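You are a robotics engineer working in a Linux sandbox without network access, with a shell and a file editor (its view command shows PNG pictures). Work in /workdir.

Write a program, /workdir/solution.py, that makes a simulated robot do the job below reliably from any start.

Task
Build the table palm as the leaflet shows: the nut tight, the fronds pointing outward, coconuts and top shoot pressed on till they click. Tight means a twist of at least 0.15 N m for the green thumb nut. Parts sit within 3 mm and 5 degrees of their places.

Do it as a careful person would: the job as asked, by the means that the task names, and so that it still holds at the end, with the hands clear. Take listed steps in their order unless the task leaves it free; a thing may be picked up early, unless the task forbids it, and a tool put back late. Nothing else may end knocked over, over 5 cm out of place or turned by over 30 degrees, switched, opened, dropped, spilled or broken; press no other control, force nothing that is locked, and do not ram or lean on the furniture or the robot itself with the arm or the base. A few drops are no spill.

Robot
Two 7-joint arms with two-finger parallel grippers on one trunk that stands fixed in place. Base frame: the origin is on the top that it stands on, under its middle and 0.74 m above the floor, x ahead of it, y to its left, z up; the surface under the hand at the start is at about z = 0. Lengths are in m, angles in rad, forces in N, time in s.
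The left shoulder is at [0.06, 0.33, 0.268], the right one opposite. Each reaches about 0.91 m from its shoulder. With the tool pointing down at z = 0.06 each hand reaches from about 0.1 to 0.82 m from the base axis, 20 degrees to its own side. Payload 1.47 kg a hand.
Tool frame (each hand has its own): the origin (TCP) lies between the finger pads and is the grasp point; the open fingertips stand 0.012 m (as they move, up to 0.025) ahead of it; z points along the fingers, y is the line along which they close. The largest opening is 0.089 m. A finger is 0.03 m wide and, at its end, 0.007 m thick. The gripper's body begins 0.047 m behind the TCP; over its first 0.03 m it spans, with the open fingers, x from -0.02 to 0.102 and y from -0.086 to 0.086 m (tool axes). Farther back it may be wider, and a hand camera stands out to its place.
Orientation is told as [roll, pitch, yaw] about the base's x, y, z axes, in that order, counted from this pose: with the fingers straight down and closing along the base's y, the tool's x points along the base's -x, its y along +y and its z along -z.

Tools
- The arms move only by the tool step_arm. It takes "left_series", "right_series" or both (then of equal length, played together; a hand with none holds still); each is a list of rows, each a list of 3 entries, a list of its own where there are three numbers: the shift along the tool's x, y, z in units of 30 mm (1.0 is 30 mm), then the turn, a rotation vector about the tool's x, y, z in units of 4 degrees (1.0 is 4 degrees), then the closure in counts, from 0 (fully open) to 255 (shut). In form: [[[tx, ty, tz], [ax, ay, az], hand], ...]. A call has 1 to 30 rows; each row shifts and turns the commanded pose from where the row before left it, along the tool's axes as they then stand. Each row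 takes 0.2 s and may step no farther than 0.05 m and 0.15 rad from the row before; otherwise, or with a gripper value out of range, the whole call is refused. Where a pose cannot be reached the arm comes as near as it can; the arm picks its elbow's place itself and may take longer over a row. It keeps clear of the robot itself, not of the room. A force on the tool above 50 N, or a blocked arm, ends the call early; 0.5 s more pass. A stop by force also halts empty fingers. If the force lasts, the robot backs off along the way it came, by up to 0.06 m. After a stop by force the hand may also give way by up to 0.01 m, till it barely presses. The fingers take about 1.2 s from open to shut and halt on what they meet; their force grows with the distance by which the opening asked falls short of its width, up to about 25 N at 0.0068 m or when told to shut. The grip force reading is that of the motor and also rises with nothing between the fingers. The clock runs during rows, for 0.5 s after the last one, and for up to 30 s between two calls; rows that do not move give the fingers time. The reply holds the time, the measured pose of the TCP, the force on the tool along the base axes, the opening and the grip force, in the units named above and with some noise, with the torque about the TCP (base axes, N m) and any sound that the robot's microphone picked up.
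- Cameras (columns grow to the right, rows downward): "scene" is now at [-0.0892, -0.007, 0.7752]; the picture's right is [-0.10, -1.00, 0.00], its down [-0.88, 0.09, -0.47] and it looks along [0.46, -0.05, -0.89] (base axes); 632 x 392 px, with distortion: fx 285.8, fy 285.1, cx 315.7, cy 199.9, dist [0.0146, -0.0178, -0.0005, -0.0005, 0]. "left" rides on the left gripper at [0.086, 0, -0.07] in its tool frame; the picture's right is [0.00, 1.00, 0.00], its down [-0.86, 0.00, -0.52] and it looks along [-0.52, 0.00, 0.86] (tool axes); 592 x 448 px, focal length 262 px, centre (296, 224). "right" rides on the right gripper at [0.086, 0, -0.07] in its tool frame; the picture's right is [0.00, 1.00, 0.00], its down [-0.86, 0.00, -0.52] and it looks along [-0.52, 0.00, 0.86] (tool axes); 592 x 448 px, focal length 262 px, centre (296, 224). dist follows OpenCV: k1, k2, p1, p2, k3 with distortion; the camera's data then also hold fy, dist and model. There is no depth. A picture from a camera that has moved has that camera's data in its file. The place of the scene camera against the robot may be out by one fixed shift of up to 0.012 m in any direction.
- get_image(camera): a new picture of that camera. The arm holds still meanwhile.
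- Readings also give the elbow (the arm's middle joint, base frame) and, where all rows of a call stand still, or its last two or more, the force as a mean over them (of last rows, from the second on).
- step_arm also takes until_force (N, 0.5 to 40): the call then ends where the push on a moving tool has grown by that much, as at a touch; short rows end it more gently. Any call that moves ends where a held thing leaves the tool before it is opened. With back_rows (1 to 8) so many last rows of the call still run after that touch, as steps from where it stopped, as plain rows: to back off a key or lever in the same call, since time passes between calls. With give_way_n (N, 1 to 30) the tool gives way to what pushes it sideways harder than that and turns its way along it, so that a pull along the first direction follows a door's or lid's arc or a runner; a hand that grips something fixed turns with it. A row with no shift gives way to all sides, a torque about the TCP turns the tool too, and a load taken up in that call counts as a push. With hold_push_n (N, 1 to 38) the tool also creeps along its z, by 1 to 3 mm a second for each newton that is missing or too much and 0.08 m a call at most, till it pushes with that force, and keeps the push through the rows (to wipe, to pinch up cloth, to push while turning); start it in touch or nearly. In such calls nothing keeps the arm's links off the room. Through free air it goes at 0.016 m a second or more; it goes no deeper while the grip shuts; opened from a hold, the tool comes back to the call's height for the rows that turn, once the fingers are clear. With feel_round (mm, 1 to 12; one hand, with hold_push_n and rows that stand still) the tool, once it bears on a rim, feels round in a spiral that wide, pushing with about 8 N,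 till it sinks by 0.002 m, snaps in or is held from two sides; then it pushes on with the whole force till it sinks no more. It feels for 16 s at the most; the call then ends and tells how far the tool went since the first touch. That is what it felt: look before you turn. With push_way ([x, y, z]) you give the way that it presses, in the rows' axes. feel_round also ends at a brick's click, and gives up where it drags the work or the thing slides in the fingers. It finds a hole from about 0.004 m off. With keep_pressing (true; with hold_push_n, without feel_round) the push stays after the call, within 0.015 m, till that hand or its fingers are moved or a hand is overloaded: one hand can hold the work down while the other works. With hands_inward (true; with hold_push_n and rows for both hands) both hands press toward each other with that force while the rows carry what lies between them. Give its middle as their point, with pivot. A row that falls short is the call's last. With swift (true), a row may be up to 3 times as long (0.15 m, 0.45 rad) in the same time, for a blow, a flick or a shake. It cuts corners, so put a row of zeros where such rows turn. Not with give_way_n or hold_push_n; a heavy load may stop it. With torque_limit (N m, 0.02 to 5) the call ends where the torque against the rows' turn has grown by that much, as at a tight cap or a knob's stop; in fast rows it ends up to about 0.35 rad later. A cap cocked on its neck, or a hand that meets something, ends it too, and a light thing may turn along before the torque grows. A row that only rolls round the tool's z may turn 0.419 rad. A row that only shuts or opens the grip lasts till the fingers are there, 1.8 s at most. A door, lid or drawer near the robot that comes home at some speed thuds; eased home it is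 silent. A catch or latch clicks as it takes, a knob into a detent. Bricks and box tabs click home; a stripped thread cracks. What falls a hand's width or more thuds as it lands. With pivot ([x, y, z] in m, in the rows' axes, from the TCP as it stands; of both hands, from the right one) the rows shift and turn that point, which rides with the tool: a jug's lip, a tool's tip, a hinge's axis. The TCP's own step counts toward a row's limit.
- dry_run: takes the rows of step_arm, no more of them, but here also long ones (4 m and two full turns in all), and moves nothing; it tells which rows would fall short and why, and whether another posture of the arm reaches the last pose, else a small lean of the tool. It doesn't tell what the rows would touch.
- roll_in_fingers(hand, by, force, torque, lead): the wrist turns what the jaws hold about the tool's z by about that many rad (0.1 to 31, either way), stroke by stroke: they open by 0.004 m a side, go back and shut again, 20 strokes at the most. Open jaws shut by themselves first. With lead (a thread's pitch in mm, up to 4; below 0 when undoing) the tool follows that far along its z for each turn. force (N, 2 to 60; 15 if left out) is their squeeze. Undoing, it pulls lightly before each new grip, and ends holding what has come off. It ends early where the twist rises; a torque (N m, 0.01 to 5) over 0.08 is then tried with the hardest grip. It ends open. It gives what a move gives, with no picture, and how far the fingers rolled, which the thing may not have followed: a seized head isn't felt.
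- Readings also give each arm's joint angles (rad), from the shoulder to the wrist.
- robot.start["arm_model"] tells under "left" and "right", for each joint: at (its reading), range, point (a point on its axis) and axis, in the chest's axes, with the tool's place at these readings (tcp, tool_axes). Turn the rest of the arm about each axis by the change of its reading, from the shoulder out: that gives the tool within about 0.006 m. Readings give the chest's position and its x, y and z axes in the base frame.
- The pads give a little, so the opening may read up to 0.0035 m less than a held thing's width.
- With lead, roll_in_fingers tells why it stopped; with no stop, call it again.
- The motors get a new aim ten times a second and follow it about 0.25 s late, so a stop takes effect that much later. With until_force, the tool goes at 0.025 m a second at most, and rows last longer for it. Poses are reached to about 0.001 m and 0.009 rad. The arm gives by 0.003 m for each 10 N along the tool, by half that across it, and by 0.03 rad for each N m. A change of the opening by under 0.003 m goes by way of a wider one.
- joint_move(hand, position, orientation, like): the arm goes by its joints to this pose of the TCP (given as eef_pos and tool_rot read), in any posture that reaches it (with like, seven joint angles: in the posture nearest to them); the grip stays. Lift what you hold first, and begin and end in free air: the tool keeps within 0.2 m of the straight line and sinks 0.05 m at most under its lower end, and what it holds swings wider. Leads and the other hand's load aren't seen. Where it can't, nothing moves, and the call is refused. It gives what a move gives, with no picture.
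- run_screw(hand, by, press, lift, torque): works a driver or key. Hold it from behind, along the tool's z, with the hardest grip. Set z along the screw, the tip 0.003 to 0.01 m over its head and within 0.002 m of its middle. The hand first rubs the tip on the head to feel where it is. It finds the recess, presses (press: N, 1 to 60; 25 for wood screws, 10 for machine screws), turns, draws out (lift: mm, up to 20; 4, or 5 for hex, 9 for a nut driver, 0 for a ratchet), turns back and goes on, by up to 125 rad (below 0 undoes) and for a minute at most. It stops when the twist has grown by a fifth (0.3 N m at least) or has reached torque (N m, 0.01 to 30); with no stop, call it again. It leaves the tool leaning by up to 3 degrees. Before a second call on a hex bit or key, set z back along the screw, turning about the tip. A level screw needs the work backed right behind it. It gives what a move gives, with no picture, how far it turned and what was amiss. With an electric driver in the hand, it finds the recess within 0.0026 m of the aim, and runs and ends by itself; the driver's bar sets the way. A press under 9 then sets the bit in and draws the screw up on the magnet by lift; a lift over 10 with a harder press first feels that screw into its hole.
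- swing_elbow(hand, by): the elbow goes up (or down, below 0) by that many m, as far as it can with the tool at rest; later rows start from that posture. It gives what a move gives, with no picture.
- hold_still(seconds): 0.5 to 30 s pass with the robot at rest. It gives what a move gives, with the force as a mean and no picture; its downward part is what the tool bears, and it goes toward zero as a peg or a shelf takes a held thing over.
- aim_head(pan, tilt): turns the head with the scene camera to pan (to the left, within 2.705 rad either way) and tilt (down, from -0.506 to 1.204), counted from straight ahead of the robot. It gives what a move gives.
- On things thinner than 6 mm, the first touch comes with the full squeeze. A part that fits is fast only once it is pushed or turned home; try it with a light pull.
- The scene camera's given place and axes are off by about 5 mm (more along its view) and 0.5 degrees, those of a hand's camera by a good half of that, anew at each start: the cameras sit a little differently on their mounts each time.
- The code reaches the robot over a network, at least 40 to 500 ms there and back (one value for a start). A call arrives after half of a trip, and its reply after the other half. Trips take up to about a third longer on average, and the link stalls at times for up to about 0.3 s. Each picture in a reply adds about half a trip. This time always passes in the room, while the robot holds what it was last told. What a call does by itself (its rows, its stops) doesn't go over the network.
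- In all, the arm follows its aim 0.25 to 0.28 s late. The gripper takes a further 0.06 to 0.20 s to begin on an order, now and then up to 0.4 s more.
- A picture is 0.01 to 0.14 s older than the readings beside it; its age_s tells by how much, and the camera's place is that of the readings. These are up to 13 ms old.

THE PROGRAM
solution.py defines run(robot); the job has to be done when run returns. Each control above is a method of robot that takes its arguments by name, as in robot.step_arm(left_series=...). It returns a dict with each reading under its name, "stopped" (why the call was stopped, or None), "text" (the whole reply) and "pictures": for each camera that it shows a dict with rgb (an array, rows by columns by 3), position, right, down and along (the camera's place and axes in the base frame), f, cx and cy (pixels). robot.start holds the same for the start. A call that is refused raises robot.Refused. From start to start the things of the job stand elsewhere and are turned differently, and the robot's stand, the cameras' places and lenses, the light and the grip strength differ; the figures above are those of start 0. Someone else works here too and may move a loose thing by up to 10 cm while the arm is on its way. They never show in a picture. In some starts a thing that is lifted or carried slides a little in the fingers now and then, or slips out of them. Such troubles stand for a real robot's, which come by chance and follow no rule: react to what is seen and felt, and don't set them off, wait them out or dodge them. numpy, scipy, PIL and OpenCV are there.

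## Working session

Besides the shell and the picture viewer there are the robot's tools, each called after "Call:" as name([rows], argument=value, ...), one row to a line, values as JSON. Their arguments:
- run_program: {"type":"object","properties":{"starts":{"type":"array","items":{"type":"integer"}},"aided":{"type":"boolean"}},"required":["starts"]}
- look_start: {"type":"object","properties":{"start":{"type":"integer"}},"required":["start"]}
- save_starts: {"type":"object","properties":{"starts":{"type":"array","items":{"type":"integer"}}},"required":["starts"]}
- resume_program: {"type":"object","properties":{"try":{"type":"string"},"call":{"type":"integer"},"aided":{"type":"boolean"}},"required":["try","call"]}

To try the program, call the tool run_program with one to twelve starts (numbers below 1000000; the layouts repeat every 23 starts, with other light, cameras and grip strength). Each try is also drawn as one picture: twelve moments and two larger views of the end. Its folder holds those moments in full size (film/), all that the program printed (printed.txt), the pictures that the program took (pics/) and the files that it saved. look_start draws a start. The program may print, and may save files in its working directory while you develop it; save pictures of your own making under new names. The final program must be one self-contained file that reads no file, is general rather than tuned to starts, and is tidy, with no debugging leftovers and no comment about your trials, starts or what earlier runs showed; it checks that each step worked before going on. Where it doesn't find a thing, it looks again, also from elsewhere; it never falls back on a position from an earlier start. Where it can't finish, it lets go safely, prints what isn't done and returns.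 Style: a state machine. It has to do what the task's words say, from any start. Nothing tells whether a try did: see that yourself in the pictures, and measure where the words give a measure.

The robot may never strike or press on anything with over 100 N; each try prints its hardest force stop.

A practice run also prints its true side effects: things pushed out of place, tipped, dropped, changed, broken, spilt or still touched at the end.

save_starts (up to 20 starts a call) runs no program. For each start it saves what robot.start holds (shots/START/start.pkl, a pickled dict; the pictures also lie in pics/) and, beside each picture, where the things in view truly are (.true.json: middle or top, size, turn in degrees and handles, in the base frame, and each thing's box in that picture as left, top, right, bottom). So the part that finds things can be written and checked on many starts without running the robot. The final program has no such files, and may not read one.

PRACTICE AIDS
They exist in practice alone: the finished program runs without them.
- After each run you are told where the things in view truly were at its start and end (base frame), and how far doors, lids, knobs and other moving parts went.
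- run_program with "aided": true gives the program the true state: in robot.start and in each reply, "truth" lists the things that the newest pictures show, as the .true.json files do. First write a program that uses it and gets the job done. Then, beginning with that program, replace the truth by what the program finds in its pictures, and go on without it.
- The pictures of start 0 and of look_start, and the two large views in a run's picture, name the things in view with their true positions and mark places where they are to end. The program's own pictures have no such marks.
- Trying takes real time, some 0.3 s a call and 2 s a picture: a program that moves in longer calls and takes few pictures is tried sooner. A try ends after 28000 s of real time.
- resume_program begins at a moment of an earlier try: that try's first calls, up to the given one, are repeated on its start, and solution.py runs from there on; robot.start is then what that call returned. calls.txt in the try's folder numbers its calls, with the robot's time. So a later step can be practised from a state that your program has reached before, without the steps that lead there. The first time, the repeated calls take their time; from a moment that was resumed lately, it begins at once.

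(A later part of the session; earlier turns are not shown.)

```bash
cd /workdir/dev/src && cat j_plan.py; cat ../rec.py
```

```text
# ---------------------------------------------------------------- ways to hold a part

@dataclass(eq=False)
class Grip:
    """Where the fingers close on a shape (mm, degrees): about `centre`, along the y axis as turned by `axes`.

    The fingertips go `depth` past the centre but stay above `floor`; `slides` move them along the tool's x.
    As they close, the fingers may right the part by one of the `rolls`."""
    centre: tuple
    width: float
    floor: float
    tilts: tuple
    slides: tuple = (0,)
    spin_step: float = 15
    depth: float = 6
    mounts: bool = True
    cost: float = 0.0
    axes: np.ndarray = field(default_factory=turn)
    rolls: tuple = (0,)


def carrying(centre, width, spin_step=30, slides=(0,), **more):
    """A grip from any side that serves to move or turn a part, but not to mount it."""
    return Grip(centre, width, 1.8, tuple(range(-180, 180, 15)), slides, spin_step, mounts=False, **more)


LEANING = tuple(range(-30, 61, 10))
GRIPS = {
    **{ring: [Grip((0, 0, 11.4), width, 1.8, (-27, -31, -35, -37, 54), (-9, 3, 6), 30), carrying((0, 0, 11.4), width)]
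       for ring, width in zip(RINGS, (50.2, 42.2, 34.8))},
    COLLAR: [Grip((0, 0, 20), 21.6, 11, (0, -12, 12, -24, 24, -34, 45), (-7, 0, 7), depth=8),
             carrying((0, 0, 20), 21.6), carrying((0, 0, 4), 69.6, depth=4)],
    CROWN: [Grip((0, 0, 21), 28, 15.8, (0, -10, 10, -22, 22, -34, 34), (-9, -4, 0, 4, 9)),
            carrying((0, 0, 7), 84.8, cost=2)],
    NUT: [Grip((0, 0, 13), 25.2, 3, (0,), depth=7), carrying((0, 0, 13), 25.2, depth=4)],
    COCONUT: [Grip((0, 0, 16), 20.4, 9.5, LEANING, (-7, 0, 7)), carrying((0, 0, 16), 20.4, 15)],
    SHOOT: [Grip((0, 0, 30), 19, 9, LEANING, (-7, 0, 7), 60, 10), carrying((0, 0, 8), 13.6, 15, (-9, 0, 9)),
            carrying((0, 0, 34), 19, 60, (-9, 0, 9))],
    FROND: [Grip((-1, 0, 31), 5.8, 0, (-32, 32), (-10, 10), 180, 3),
            Grip((0, 0, 23), 9.2, 14.5, (-10, 0, 10), (0,), 180, 7, cost=2),
            carrying((0, 0, 16), 5.8, 180, (-9, 0, 9), depth=5, rolls=(0, -22, 22)),
            carrying((53, 0, 44.2), 8, 180, axes=turn(y=5 * DEG) @ turn(x=-90 * DEG), cost=0.3),
            carrying((53, 0, 42), 31.4, 180, cost=1.5)]}
UNSEEN_BULK = {FROND: [np.vstack([grid((x,), (-width, width), heights) for x, width, heights in (
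    (0, 0.1, (28, 31)), (10, 2.9, (31, 33.5)), (18, 5.3, (34, 38)), (34, 10.2, (40, 43)))]) * MM]}


@dataclass(eq=False)
class Hold:
    """A pose of the tool in a part's frame. Holds of one family differ only by the part's symmetry."""
    grip: Grip
    pose: np.ndarray
    cost: float
    family: tuple
    opening: float = 0.0
    misread: np.ndarray = None
    merit: float = 0.0
    failures: int = 0

    @property
    def width(self):
        return self.grip.width * MM

    @property
    def centre(self):
        return np.multiply(self.grip.centre, MM)

    def agrees_with(self, gap):
        return max(self.width - 7 * MM, 2 * MM) < gap < self.width + 6.5 * MM


def holds(grip, lying=None):
    """The ways to apply a grip, the fingertips as deep as its floor and the table under a part `lying` so allow."""
    found, width = [], grip.width * MM
    corners = grid((-0.0155, 0.0155), (-width / 2 - 0.007, width / 2 + 0.007), (0,))
    origin = shift(*np.multiply(grip.centre, MM)) @ grip.axes
    for spun, tilt in itertools.product(np.arange(0, 360, grip.spin_step), grip.tilts):
        centred = origin @ tool_pose((0, 0, 0), spun * DEG, tilt * DEG)
        limits, awkward = [(centred, grip.floor * MM)] if centred[2, 2] < -0.3 else [], 0.0
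        if lying is not None:
            world = lying @ centred
            if world[2, 2] > -0.4 or abs(world[2, 1]) > 0.45:
                continue
            limits.append((world, 1.8 * MM))
            awkward = 1.2 * (1 + world[2, 2]) + 3 * abs(world[2, 1])
        for slide in grip.slides:
            ends = corners - (slide * MM, 0, 0)
            depth = min([grip.depth * MM] + [(carry(pose, ends)[:, 2].min() - floor) / -pose[2, 2] for pose, floor in limits])
            if depth > 1.4 * MM:
                cost = grip.cost + 0.25 * (grip.depth - depth / MM) + 0.03 * abs(slide) + awkward
                family = (grip.centre, grip.mounts, tilt, slide, spun if grip.spin_step == 180 else 0)
                found.append(Hold(grip, centred @ shift(-slide * MM, 0, depth - fingertip(width)), cost, family))
    return found


@lru_cache(maxsize=None)
def shape_points(shape):
    return skin(shape.solids + UNSEEN_BULK.get(shape, []), 2.5 * MM)


def points_of(parts):
    return np.vstack([np.zeros((0, 3))] + [carry(part.pose, shape_points(part.shape)) for part in parts])


def hand_distance(tool, gap, points, way=(0, 0, 0), enough=5 * MM):
    """About how near the hand comes to these points, at this pose and while it moves straight from it by `way`."""
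    local = np.float32(tool[:3, :3].T) @ np.float32(points - tool[:3, 3]).T
    nearest = enough
    for solid in hand_solids(round(gap, 4)):
        swept = np.vstack([solid, solid + way @ tool[:3, :3]])
        near = local
        for axis, low, high in zip(range(3), swept.min(0) - enough, swept.max(0) + enough):
            near = near[:, (near[axis] > low) & (near[axis] < high)]
        if near.size:
            faces = ConvexHull(swept).equations
            nearest = min(nearest, (faces[:, :3] @ near + faces[:, 3:]).max(0).min())
        if nearest < 0:
            break
    return nearest


def fits(shape, hold):
    """Whether the fingers reach the gripped faces without meeting the rest of the part."""
    return hand_distance(hold.pose, hold.width + 1.2 * MM, shape_points(shape)) > 0


def hands_agree(giving, taking):
    """Whether two hands can hold a part together, and each draw straight back from it."""
    if angle_between(giving.pose[:3, 2], taking.pose[:3, 2]) < 55 * DEG:
        return False
    for moving, resting in ((taking, giving), (giving, taking)):
        points = carry(resting.pose, np.vstack(hand_points(round(resting.width, 3))))
        for gap in (moving.width, min(moving.width + WIDE, OPEN)):
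            if hand_distance(moving.pose, gap, points, -STAND_OFF * moving.pose[:3, 2]) < 3.5 * MM:
                return False
    return True


# ---------------------------------------------------------------- planning a part's way to its seat

WIDE, NARROW, STAND_OFF = 14 * MM, 7 * MM, 40 * MM
MOST_CHANGES = 3


def way_up(tool):
    """The steepest way up on which the pads slide along what lies between them."""
    return unit(UP - tool[2, 1] * tool[:3, 1])


@dataclass(eq=False)
class Step:
    """Take, put down, hand over or mount: by which arm and hold, where the part is then, and what follows."""
    kind: str
    cost: float
    arm: Arm
    hold: Hold
    pose: np.ndarray
    then: "Step" = None
    way_out: np.ndarray = None

    @property
    def tool(self):
        return self.pose @ self.hold.pose

    @property
    def length(self):
        return 1 + (self.then.length if self.then else 0)

    def followed_by(self, step):
        self.then, self.cost = step, self.cost + step.cost
        return self

    def likeness(self, other):
        same_turn = norm(spin(self.tool @ inverse(other.tool))) < 30 * DEG
        return ((self.arm is other.arm) * (0.4 + 1.5 * same_turn) + 0.4 * (self.hold.grip is other.hold.grip)
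                + 0.8 * (self.hold.family == other.hold.family))


def cheapest(steps):
    return min(filter(None, steps), key=lambda step: step.cost, default=None)


def first_found(steps):
    return next(filter(None, steps), None)


class Planner:
    """Finds the steps that bring a part to one of these seats or, with no seats, to a free place on the table."""

    def __init__(self, table, part, seats=()):
        self.table, self.part, self.shape, self.seats = table, part, part.shape, np.array(seats)
        self.others = [other for other in table.parts if other is not part]
        self.built = [other for other in self.others if other.state == "built"]
        self.ground = Relief(table.clutter, table.feet)
        self.loose, self.all = table.relief(part, *self.built), table.relief(part)
        self.known = {}

    def first_step(self):
        return first_found(self.take(self.part.pose, changes) for changes in range(MOST_CHANGES + 1))

    def next_step(self, arm, hold):
        return first_found(self.onward(arm, hold, changes) for changes in range(MOST_CHANGES + 1))

    def can_take(self):
        return any(self.takes(self.part.pose))

    def remembered(self, key, work, *arguments):
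            self.known[key] = work(*arguments)

    def burdened(self, step):
        """The step, made dearer by its likeness to those that have failed."""
        step.cost += sum(step.likeness(failed) for failed in self.part.failures)
        return step

    def surroundings(self, pose):
        points = np.vstack([points_of(self.others), skin([TRUNK_PLATE], 0.005)])
        return points[norm(points[:, :2] - pose[:2, 3]) < 0.3]

    def clear_way(self, step, lying):
        """Finds the opening and the way by which the hand gets to the part `lying` so, and out with it."""
        tool, hold, own = step.tool, step.hold, carry(lying, shape_points(self.shape))
        near = self.remembered(lying.tobytes(), self.surroundings, lying)
        gaps = [min(hold.width + play, OPEN) for play in (WIDE, NARROW)]
        ways = STAND_OFF * way_up(tool), -0.05 * tool[:3, 2], -0.11 * tool[:3, 2]
        for (narrow, gap), (number, way) in itertools.product(enumerate(gaps), enumerate(ways)):
            passed = np.array([shift(*share * way) @ tool for share in np.linspace(0, 1, 5)])
            if (self.ground.hand_clearance(passed, gap).min() > 0
                    and (own[:, 2].min() > 0.04 or self.all.clearance(own + way, 0) > 0)
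                    and self.all.hand_clearance(passed[-1:], gap)[0] > 0
                    and hand_distance(tool, gap, own, way) > 1 * MM and hand_distance(tool, gap, near, way) > 1.2 * MM
                    and np.isfinite(self.table.judge(step.arm, passed[-1:], gap, self.all)[0])):
                hold.opening, step.way_out, step.cost = gap, way, step.cost + 0.8 * narrow + 0.5 * number
                return True
        return False

    def takes(self, lying, mounting_only=False):
        """Yields the ways to take the part `lying` so: the best of each family and arm, best first."""
        options = []
        for grip in GRIPS[self.shape]:
            for roll in grip.rolls if grip.mounts or not mounting_only else ():
                centre = shift(*np.multiply(grip.centre, MM))
                pose = lying @ centre @ turn(x=roll * DEG) @ inverse(centre)
                applied = [hold for hold in holds(grip, pose) if fits(self.shape, hold)]
                for arm in self.table.arms if applied else ():
                    tools = pose @ np.array([hold.pose for hold in applied])
                    costs = self.table.judge(arm, tools, applied[0].width + NARROW, self.ground) + 0.1 * abs(roll)
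                    options += [self.burdened(Step("take", cost + hold.cost, arm, copy.copy(hold), pose))
                                for cost, hold in zip(costs, applied) if np.isfinite(cost)]
        served = set()
        for step in sorted(options, key=lambda option: option.cost):
            if (step.arm, step.hold.family) not in served and self.clear_way(step, lying):
                served.add((step.arm, step.hold.family))
                yield step

    def take(self, pose, changes):
        """The best take from which the part gets there with so many changes of hold."""
        best, successes = None, 0
        for step in self.takes(pose, len(self.seats) and not changes):
            if best and (step.cost > best.cost + 1 or successes > (2 if changes else 12)):
                break
            onward = self.remembered((step.arm, step.hold.family, changes), self.onward, step.arm, step.hold, changes)
            if onward:
                best, successes = cheapest([best, step.followed_by(onward)]), successes + 1
        return best

    def onward(self, arm, hold, changes):
        if not len(self.seats):
            return self.put_down(arm, hold)
        if not changes:
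            return self.mount(arm, hold) if hold.grip.mounts else None
        return cheapest([self.put_down(arm, hold, changes), self.hand_over(arm, hold, changes)])

    def mount(self, arm, hold):
        tools = self.seats @ hold.pose
        above = shift(z=ROD_TOP + 0.02 - min(self.seats[0][2, 3], 0.17))
        costs = self.table.judge(arm, tools, hold.width + NARROW, self.loose)
        costs = (costs + self.table.judge(arm, above @ tools, hold.width, self.loose)) / 2 + 1.5 * (1 + tools[:, 2, 2])
        if self.shape is FROND:
            leaves = carry(self.seats, FROND.middle)
            costs += sum(3 * np.maximum(1 - norm(leaves[:, :2] - other.middle[:2]) / 0.16, 0)
                         for other in self.others if other.state == "loose")
        points = self.remembered("built", points_of, self.built)
        steps = [self.burdened(Step("mount", cost, arm, hold, seat)) for cost, seat in zip(costs, self.seats)
                 if np.isfinite(cost)]
        for step in sorted(steps, key=lambda option: option.cost):
            room = hand_distance(step.tool, hold.width, points, 0.03 * UP)
            if room > 0:
                room = min(room, hand_distance(step.tool, hold.width + NARROW, points, 0.03 * UP))
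            if room > (1.4 * MM if hold.misread is None else 0):
                step.cost += 0.4 * max(4 - room / MM, 0)
                return step
        return None

    def free_spots(self):
        """Clear places on the table, near the palm but not under its fronds."""
        blocked = (np.maximum(self.all.heights, self.all.columns) > 0) | ~self.table.top
        room = ndimage.distance_transform_edt(~blocked) * CELL - self.shape.radius
        spots = MAP_CORNER + (np.argwhere(room[::5, ::5] > 0.012) * 5 + 0.5) * CELL
        distances = norm(spots - self.built[0].pose[:2, 3])
        costs = np.abs(distances - 0.27) * np.where(distances < 0.27, 8, 2) + 30 * np.maximum(0.06 - room[cells(spots)], 0)
        chosen = []
        for spot in spots[np.argsort(costs)]:
            if len(chosen) < 6 and all(norm(spot - other) > 0.1 for other in chosen):
                chosen.append(spot)
        return chosen

    def put_down(self, arm, hold, changes=0):
        """Where to put the part down so that it can be taken better; with no `changes`, just anywhere."""
        hand = carry(hold.pose, np.vstack(hand_solids(round(hold.width + NARROW, 4))))
        symmetry = self.shape.period or 15 * DEG
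        for rest in self.shape.rests:
            downs = [carry(turn(z=angle), unit(np.array(rest, float))) for angle in np.arange(0, 6.28, symmetry)]
            down = max(downs, key=lambda down: down @ hold.pose[:3, 2] - 3 * abs(down @ hold.pose[:3, 1]))
            lie = self.shape.resting(down)
            if (rest is IN_RACK or down @ hold.pose[:3, 2] < 0.4 or abs(down @ hold.pose[:3, 1]) > 0.45
                    or carry(lie, hand)[:, 2].min() < 0.8 * MM):
                continue
            for order, spot in enumerate(self.remembered("spots", self.free_spots)):
                poses = np.array([shift(*spot) @ turn(z=yaw * DEG) @ lie for yaw in range(0, 360, 20)])
                costs = self.table.judge(arm, poses @ hold.pose, hold.width + NARROW, self.all) + 0.2 * order
                for index in np.argsort(costs)[:min(3, np.isfinite(costs).sum())]:
                    step = Step("put down", costs[index] + 1, arm, hold, poses[index])
                    if not changes:
                        return step
                    again = self.remembered((step.pose.tobytes(), changes), self.take, step.pose, changes - 1)
                    if again:
                        return step.followed_by(again)
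                if np.isfinite(costs).any():
                    break
        return None

    def hand_over(self, arm, hold, changes):
        if self.shape is COCONUT:
            return None
        other, steps = self.table.other(arm), []
        for taking in self.remembered("in the air", self.holds_in_the_air):
            if len(steps) < 3 and (taking.grip.mounts or changes > 1) and hands_agree(hold, taking):
                onward = self.remembered((other, taking.family, changes - 1), self.onward, other, taking, changes - 1)
                meeting = onward and self.meeting(arm, hold, taking)
                if meeting:
                    steps.append(self.burdened(meeting.followed_by(onward)))
        return cheapest(steps)

    def holds_in_the_air(self):
        found = []
        for hold in sorted((hold for grip in GRIPS[self.shape] for hold in holds(grip)), key=lambda hold: hold.cost):
            hold.opening = min(hold.width + WIDE, OPEN)
            if fits(self.shape, hold) and hand_distance(hold.pose, hold.opening, shape_points(self.shape),
                                                        -STAND_OFF * hold.pose[:3, 2]) > 1.5 * MM:
                found.append(hold)
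        return found

    def meeting(self, arm, giving, taking):
        """Where in the air one arm best holds the part for the other."""
        other, one, two = self.table.other(arm), giving.pose[:3, 2], taking.pose[:3, 2]
        across = unit(one - two)
        between = unit(one + two) if norm(one + two) > 0.1 else unit(np.cross(across, giving.pose[:3, 1] + 0.01))
        level = frame(axes=Rotation.align_vectors([(0, -arm.outward, 0), (0, 0, -1)], [across, between])[0].as_matrix())
        poses = np.array([shift(*place) @ turn(z=yaw * DEG) @ turn(x=lean * DEG) @ turn(y=swing * DEG) @ level
                          @ shift(*-self.shape.middle)
                          for place in ((0.3, 0, 0.25), (0.42, 0, 0.25), (0.3, 0, 0.36), (0.42, 0, 0.36))
                          for yaw in (-30, 0, 30) for lean in (-20, 0, 20) for swing in range(-90, 91, 30)])
        costs = np.zeros(len(poses))
        for hand, tool in ((arm, giving.pose), (other, taking.pose), (other, taking.pose @ shift(z=-STAND_OFF))):
            left = np.isfinite(costs)
            if not left.any():
                return None
            tools = poses[left] @ tool
            costs[left] += self.table.judge(hand, tools, OPEN, self.all) / 2 + 2 * np.maximum(tools[:, 2, 2] + 0.4, 0)
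            costs[left] += np.where(self.all.hand_clearance(tools, OPEN) < 0.04, np.inf, 0)
        best = costs.argmin()
        if np.isinf(costs[best]):
            return None
        step = Step("hand over", costs[best] + 2 + taking.cost, other, copy.copy(taking), poses[best])
        step.way_out = -STAND_OFF * step.tool[:3, 2]
        return step

# ---------------------------------------------------------------- development only
import pickle, os, time, traceback
np.set_printoptions(precision=4, suppress=True, linewidth=170)
LOGF = None
def log(*a):
    global LOGF
    if LOGF is None: LOGF = open('log.txt', 'w')
    print(*a, file=LOGF, flush=True)
def extra(r):
    return [l for l in r.get('text', '').split('\n') if l and not l.startswith(('time', 'left_', 'right_', 'chest', 'head', 'left joints allow', 'right joints allow'))]
class Recorder:
    def __init__(s, robot):
        s._r = robot; s.start = robot.start; s.Refused = robot.Refused; s._f = open('rec.pkl', 'wb'); s.n = 0; s.npic = 0
        pickle.dump(('start', {}, robot.start), s._f)
    def __getattr__(s, name):
        if name.startswith('_'): raise AttributeError(name)
        def call(**k):
            r = getattr(s._r, name)(**k); s.n += 1
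            q = dict(r); q.pop('truth', None)
            if q.get('pictures'):
                q['pictures'] = {c: dict(p, rgb=cv2.imencode('.png', p['rgb'])[1]) for c, p in q['pictures'].items()}
            pickle.dump((name, k, q), s._f); s._f.flush()
            if name == 'get_image':
                s.npic += 1; r['pictures'][k['camera']]['tag'] = s.n
            elif name != 'dry_run':
                hs = [h for h in ('left', 'right') if h + '_series' in k or k.get('hand') == h] or ['left', 'right']
                o = {a: b for a, b in k.items() if 'series' not in a and a != 'push_way'}
                log('  #%d %.1f %s' % (s.n, r['time'], name), o or '', *['%s n%d %s F%s M%s g%.4f/%.0f' % (h[0], len(k.get(h + '_series', [])), r[h + '_eef_pos'], r[h + '_ft_force'], r[h + '_moment'], r[h + '_finger_gap'], r[h + '_gripper_force']) for h in hs], (r['stopped'] or '')[:70], [x[:230] for x in extra(r) if not x.startswith('stopped in')] or '')
            return r
        return call
def read_rec(d):
    out = []
    with open(d + '/rec.pkl', 'rb') as f:
        while True:
            try: out.append(pickle.load(f))
            except Exception: return out
def unpack(r, n=None):
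    r = dict(r)
    if r.get('pictures'): r['pictures'] = {c: dict(p, tag=n, rgb=cv2.imdecode(p['rgb'], 1) if p['rgb'].ndim < 3 else p['rgb']) for c, p in r['pictures'].items()}
    return r
class EndOfRecord(BaseException): pass
class Replay:
    class Refused(Exception): pass
    def __init__(s, d):
        s._c = read_rec(d); s.start = s._c[0][2]; s.n = 0
    def __getattr__(s, name):
        if name.startswith('_'): raise AttributeError(name)
        def call(**k):
            s.n += 1
            if s.n >= len(s._c) or s._c[s.n][0] != name: raise EndOfRecord((s.n, name))
            return unpack(s._c[s.n][2], s.n)
        return call
def load_views(d):
    """all views of a recorded run, by call number, and the arms"""
    rb = Replay(d); arms = {h: Arm(rb, h) for h in ('left', 'right')}; V = {}
    for n, (name, k, r) in enumerate(rb._c):
        if 'left_eef_pos' in r:
            for a in arms.values(): a.readings = r
        if name == 'get_image':
            c = k['camera']
            if c in arms:
                V[n] = View(unpack(r, n)['pictures'][c], arms[c]); V[n].readings = arms[c].readings
    return arms, V

import copyreg, sys, types
if __name__ not in sys.modules or sys.modules[__name__].__dict__ is not globals():
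    class _M(types.ModuleType):
        def __getattr__(s, n):
            if n in _G: return _G[n]
            raise AttributeError(n)
    _G = globals(); _MOD = _M(__name__)
else: _MOD = sys.modules[__name__]
DEV_LIMIT = 99
DEV_IMS = []
def _shape(name): return [k for k in KIT if k.name == name][0]
copyreg.pickle(Shape, lambda s: (_shape, (s.name,)))
def _view(d):
    v = object.__new__(View); v.__dict__.update(d); v.rgb = cv2.imdecode(v.rgb, 1); v.liked = (None, None); return v
def _pack(v):
    if 'png' not in v.__dict__: v.png = cv2.imencode('.png', v.rgb)[1]
    return _view, ({**{k: v.__dict__[k] for k in ('arm', 'gap', 'size', 'focal', 'centre', 'told', 'tool')}, 'rgb': v.png},)
copyreg.pickle(View, _pack)
def _grip(name, i): return GRIPS[_shape(name)][i]
copyreg.pickle(Grip, lambda g: (_grip, [(s.name, i) for s in GRIPS for i, x in enumerate(GRIPS[s]) if x is g][0]))
class _P(pickle.Pickler):
    def persistent_id(s, o):
        if isinstance(o, Recorder): return 'robot'
        if isinstance(o, Arm): return o.side
def dev_state(job, state):
    sys.modules[__name__] = _MOD
    log('== %s %s  call %d cpu %.0f %s' % (state.__name__, job.part.shape.name if job.part else '', job.robot.n, time.process_time(), time.strftime('%H:%M:%S')))
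    if state.__name__ in DEV_CK:
        with open('ck%d.pkl' % job.robot.n, 'wb') as f:
            _P(f).dump((state.__name__, {**job.__dict__, **({'views': []} if state.__name__ != 'take' else {})}, [{k: v for k, v in a.__dict__.items() if k != 'readings'} for a in job.arms]))
DEV_CK = ('choose', 'proceed', 'screw', 'enter')
def dev_trouble(job, e):
    log('!! TROUBLE', repr(e))
    if not isinstance(e, (Setback, job.robot.Refused)):
        log(traceback.format_exc()); job.bugs = getattr(job, 'bugs', 0) + 1
        if job.bugs > 1: job.fruitless = 99
def dev_name(q, shape):
    return '%s:%s %.1f %s%d/%d' % (q.kind, q.arm.side[0], q.cost, 'abcde'[GRIPS[shape].index(q.hold.grip)], *q.hold.family[2:4]) + (' > ' + dev_name(q.then, shape) if q.then else '')
def dev_step(job):
    q = job.step
    log('step', dev_name(q, job.part.shape), 'open %.0f' % (q.hold.opening * 1000), 'at', (q.pose[:3, 3] * 1000).round(), 'tool', (np.array(tool_angles(q.tool)) / DEG).round(), 'out', q.way_out)
def dev_target(job, view):
    s = job.part.shape; T = job.table
    target = T.those('built', {COCONUT: COLLAR, FROND: CROWN, SHOOT: NUT}.get(s, BASE))[0]
    v = view.without(job.part.solids); seen = refine(target.shape, target.pose, [v], ON_TABLE)
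    log('target %.2f' % merit(target.shape, target.pose, [v]), (difference(seen, target.pose) * np.repeat([1000, 1 / DEG], 3)).round(1))
def dev_load(job, path):
    class U(pickle.Unpickler):
        def persistent_load(s, k): return job.robot if k == 'robot' else job.arms[k == 'right']
        def find_class(s, m, n): return globals()[n] if n in globals() and not m.startswith(('numpy', 'builtins', 'collections')) else super().find_class(m, n)
    name, d, arms = U(open(path, 'rb')).load()
    for a, x in zip(job.arms, arms): a.__dict__.update(x)
    d.pop('arms'); job.__dict__.update(d); job.table.arms = job.arms; return getattr(job, name)
def dev_restore(job):
    if job.robot.start['time'] > 1:
        path = open('/workdir/dev/resume.txt').read().split()[0]; job.robot.n = int(path.split('ck')[-1][:-4])
        return dev_load(job, path)
def dev_crop(view, part, txt, size=240):
    p = part.shape.outline(view, part.pose, 2.5)[0]; u = view.project(carry(part.pose, np.vstack([p, part.shape.seen_spots(view, part.pose)])))
    w = np.clip(view.project(carry(part.pose, part.shape.corners)), 0, view.size); ctr = (w.min(0) + w.max(0)) / 2; r = np.ptp(w, axis=0).max() * .6 + 8; k = size / 2 / r
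    M = np.array([[k, 0, size / 2 - k * ctr[0]], [0, k, size / 2 - k * ctr[1]]]); im = cv2.warpAffine((255 * (view.rgb[..., ::-1] / 255.) ** .7).astype(np.uint8), M, (size, size), flags=cv2.INTER_CUBIC)
    for q in np.clip(u @ M[:, :2].T + M[:, 2], -1e4, 1e4): cv2.circle(im, (int(q[0] * 16), int(q[1] * 16)), 8, (0, 0, 255), -1, cv2.LINE_AA, 4)
    cv2.putText(im, txt, (3, 12), 0, .42, (0, 255, 255), 1); return im
def dev_show(txt, views, part):
    os.makedirs('show', exist_ok=True)
    for i, v in enumerate(views):
        n = v.arm.robot.n; cv2.imwrite('show/%04d_%03d.png' % (n, len(DEV_IMS)), dev_crop(v, part, '%d %s' % (n, txt))); DEV_IMS.append(0)
```

```bash
cd /workdir && ls; ls runs 2>/dev/null | tail; cd dev; cat lg.sh sm.py fr.py dr.py show.py ed.py t26.py; nproc; free -g
```

```text
__pycache__
dev
pics
runs
shots
solution.py
start0
up.py
v
019_start85
019_start86
019_start87
019_start88
019_start89
019_start90
020_start46
020_start50
020_start60
020_start78
#!/bin/bash
# lg.sh run_start from to : compact log lines
sed -n "$2,$3p" /workdir/runs/$1*/log.txt | sed -E -e 's/ step_arm//' -e 's/ cpu [0-9]+ [0-9:]+//' -e 's/stopped in row ([0-9]+) \((left|right) hand\):/STOP\1/' -e 's/the force on the tool changed by as much.?/force/' -e "s/'until_force'/uf/" -e 's/, / /g' -e 's/  +/ /g' | cut -c1-${4:-190}
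import sys,glob,re
# sm.py run shape-regex : one line for each take
for d in sorted(glob.glob('/workdir/runs/%s*'%sys.argv[1])):
    print('##',d[14:]); cur=''; out=''; call=0
    def flush():
        global out
        if out and re.search(sys.argv[2],cur): print(out)
        out=''
    for n,l in enumerate(open(d+'/log.txt'),1):
        l=re.sub(r' +',' ',l.strip()).replace('[ ','[')
        if l.startswith('== '):
            w=l.split(' call ')[0].split(' ',2); call=l.split(' call ')[1].split()[0]
            if w[1]=='take': flush(); cur=w[2]; out='L%d c%s %s'%(n,call,cur[:3])
            if w[1] in('seek','survey','press','lower','inspect'): out+=' <%s>'%w[1]
        elif l.startswith('step'): out+=' |'+l.split(' >')[0].split(' open')[0][4:]
        elif l.startswith('gap'): out+=' g'+l.split()[1]
        elif l.startswith('in hand'):
            v=[float(x) for x in l.split('[')[1][:-1].split()]; out+=' h%s(%g %g %g°)'%(l.split()[2][:9].replace('0.','.'),v[0],v[2],v[4])
        elif l.startswith('sunk'): out+=' s%s'%l.split('[')[1].split()[2]
        elif l.startswith('sighting'): out+=' V'+l.split('[')[0].split()[-1]+'['+l.split('[')[1]
        elif l.startswith('meet'): out+=' '+l
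        elif l.startswith('!!'): out+=' !!'+l[19:45]
        elif 'feel_round' in l: out+=' FR'
        if 'heard' in l: out+=' ♪'+l.split('heard: ')[1].split("'")[0]
        if 'left the tool' in l: out+=' SLIP'
    flush()
import sys,glob,re,numpy as np
np.set_printoptions(precision=1,suppress=True)
for d in sorted(glob.glob('/workdir/runs/%s*'%sys.argv[1])):
    L=open(d+'/log.txt').read().split('\n'); print('##',d[14:],[l for l in L if l.startswith('base')])
    pos=lambda l:np.array(eval(re.search(r'n\d+ (\[.*?\])',l).group(1)))*1000
    for i,l in enumerate(L):
        if l.startswith('step'): st=l.split(' open')[0][5:]+' '+l.split('tool')[1].split(' out')[0]
        if l.startswith('target'): tg=l
        if l.startswith('== '): s=l.split()[2]
        if 'feel_round' in l:
            print(i+1,s,re.sub(' +',' ',st),'|',re.sub(' +',' ',tg)[7:28],'| h',L[i-1].split('[')[1].split()[2],'moved',pos(l)-pos(L[i-2]),'F',re.search(r'F(\[.*?\])',l).group(1),l.split('touch:')[-1][:150])
from lib import *
import glob,collections
for d in sorted(glob.glob('/workdir/runs/%s*'%sys.argv[1])):
    print('##',d[14:]); C=read_rec(d); last=None; nd=0; prev=''
    for n,(name,k,r) in enumerate(C):
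        if name=='dry_run':
            nd+=1; h='left' if 'left_series' in k else 'right'
            if r.get(h+' hand would fall short'):
                t=re.sub(r'\s+',' ',str(r[h+' hand would fall short']))
                key=re.sub(r'[\d.]+','',t)
                if key!=prev or n>pn+3: print(n,h[0],len(k[h+'_series']),'from',last[h+'_eef_pos'],t[:int(sys.argv[2])])
                prev=key; pn=n
        elif 'left_eef_pos' in r: last=r
    print(nd,'dry runs')
import sys,glob,cv2,numpy as np
d=glob.glob('/workdir/runs/%s*'%sys.argv[1])[0]; a,b=(int(x) for x in sys.argv[2:4]); cols=int(sys.argv[4]) if len(sys.argv)>4 else 8
ims=[cv2.imread(f) for f in sorted(glob.glob(d+'/show/*.png')) if a<=int(f.split('/')[-1][:4])<=b]; print(len(ims)); ims=ims[:cols*6]
while len(ims)%cols: ims.append(ims[0]*0)
cv2.imwrite('/workdir/v/a.png',np.vstack([np.hstack(ims[i:i+cols]) for i in range(0,len(ims),cols)]))
def sub(f,a,b):
    f='/workdir/dev/'+(f if f.endswith('.py') else __import__('glob').glob('/workdir/dev/src/'+f+'_*.py')[0][13:])
    s=open(f).read(); assert s.count(a)==1,(f,s.count(a),a); open(f,'w').write(s.replace(a,b))
def between(f,a,b,new):
    f='/workdir/dev/'+(f if f.endswith('.py') else __import__('glob').glob('/workdir/dev/src/'+f+'_*.py')[0][13:])
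    s=open(f).read(); assert s.count(a)==1,(f,s.count(a),a); i=s.index(a); j=s.index(b,i) if b else len(s); open(f,'w').write(s[:i]+new+s[j:])
from lib import *
import lib
SH={k.name:k for k in KIT}
lib.log=lambda *a:None
def load(s):
    rb=Replay(__import__('glob').glob('../runs/0[01][89]_start%d'%s)[0]); J=Job(rb); T=J.table
    P,T.clutter=pickle.load(open('lay/lay%d.pkl'%s,'rb')); T.parts=[Part(SH[n],p,confirmed=True) for n,p in P]; T.top=footprint(np.array([p.middle for p in T.parts]),.04)
    base=T.those('loose',BASE)[0]; base.state='built'; base.pose=shift(*base.pose[:2,3]); return J
def nm(q,shape): return '%s:%s%.1f %s%d/%d'%(q.kind[0],q.arm.side[0],q.cost,'abcde'[GRIPS[shape].index(q.hold.grip)],*q.hold.family[2:4])
if __name__=='__main__':
  for s in map(int,sys.argv[1:]):
    J=load(s); T=J.table; out=[]; t=time.time()
    for rnd in range(40):
        t1=time.time(); st=J.choose()
        if st.__name__=='survey': out.append('MISSING '+shape_due(T).name); T.parts.append(Part(shape_due(T),free_seats(T,shape_due(T))[0],'built')); continue
        if st.__name__!='locate': break
        p=J.part; shape=p.shape; q=J.step or Planner(T,p,J.seats).first_step(); tl=angle_between(p.pose[:3,2],UP)/DEG
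        if not q:
            out.append('%s NONE %s t%d %.0fs'%(shape.name.upper(),(p.middle[:2]*1000).round(),tl,time.time()-t1)); p.pose=J.seats[0]; p.state='built'; continue
        txt=[nm(q,shape)]; c0=q.cost; J.arm=q.arm
        while q and q.kind in('take','hand over') and len(txt)<6:
            p.state='held'; q=Planner(T,p,J.seats).next_step(q.arm,q.hold); txt.append(nm(q,shape) if q else 'LOST')
        if not q: p.pose=J.seats[0]; p.state='built'
        else: p.pose=q.pose; p.state='built' if q.kind=='mount' else 'loose'
        if len(txt)>2 or p.state=='loose' or c0>3.5 or not q: out.append('%s %s t%d %.0fs'%(shape.name[:2],' '.join(txt),tl,time.time()-t1))
    print(s,'%.0fs'%(time.time()-t),st.__name__,' | '.join(out),flush=True)
2
               total        used        free      shared  buff/cache   available
Mem:               3           0           3           0           0           3
Swap:              0           0           0
```

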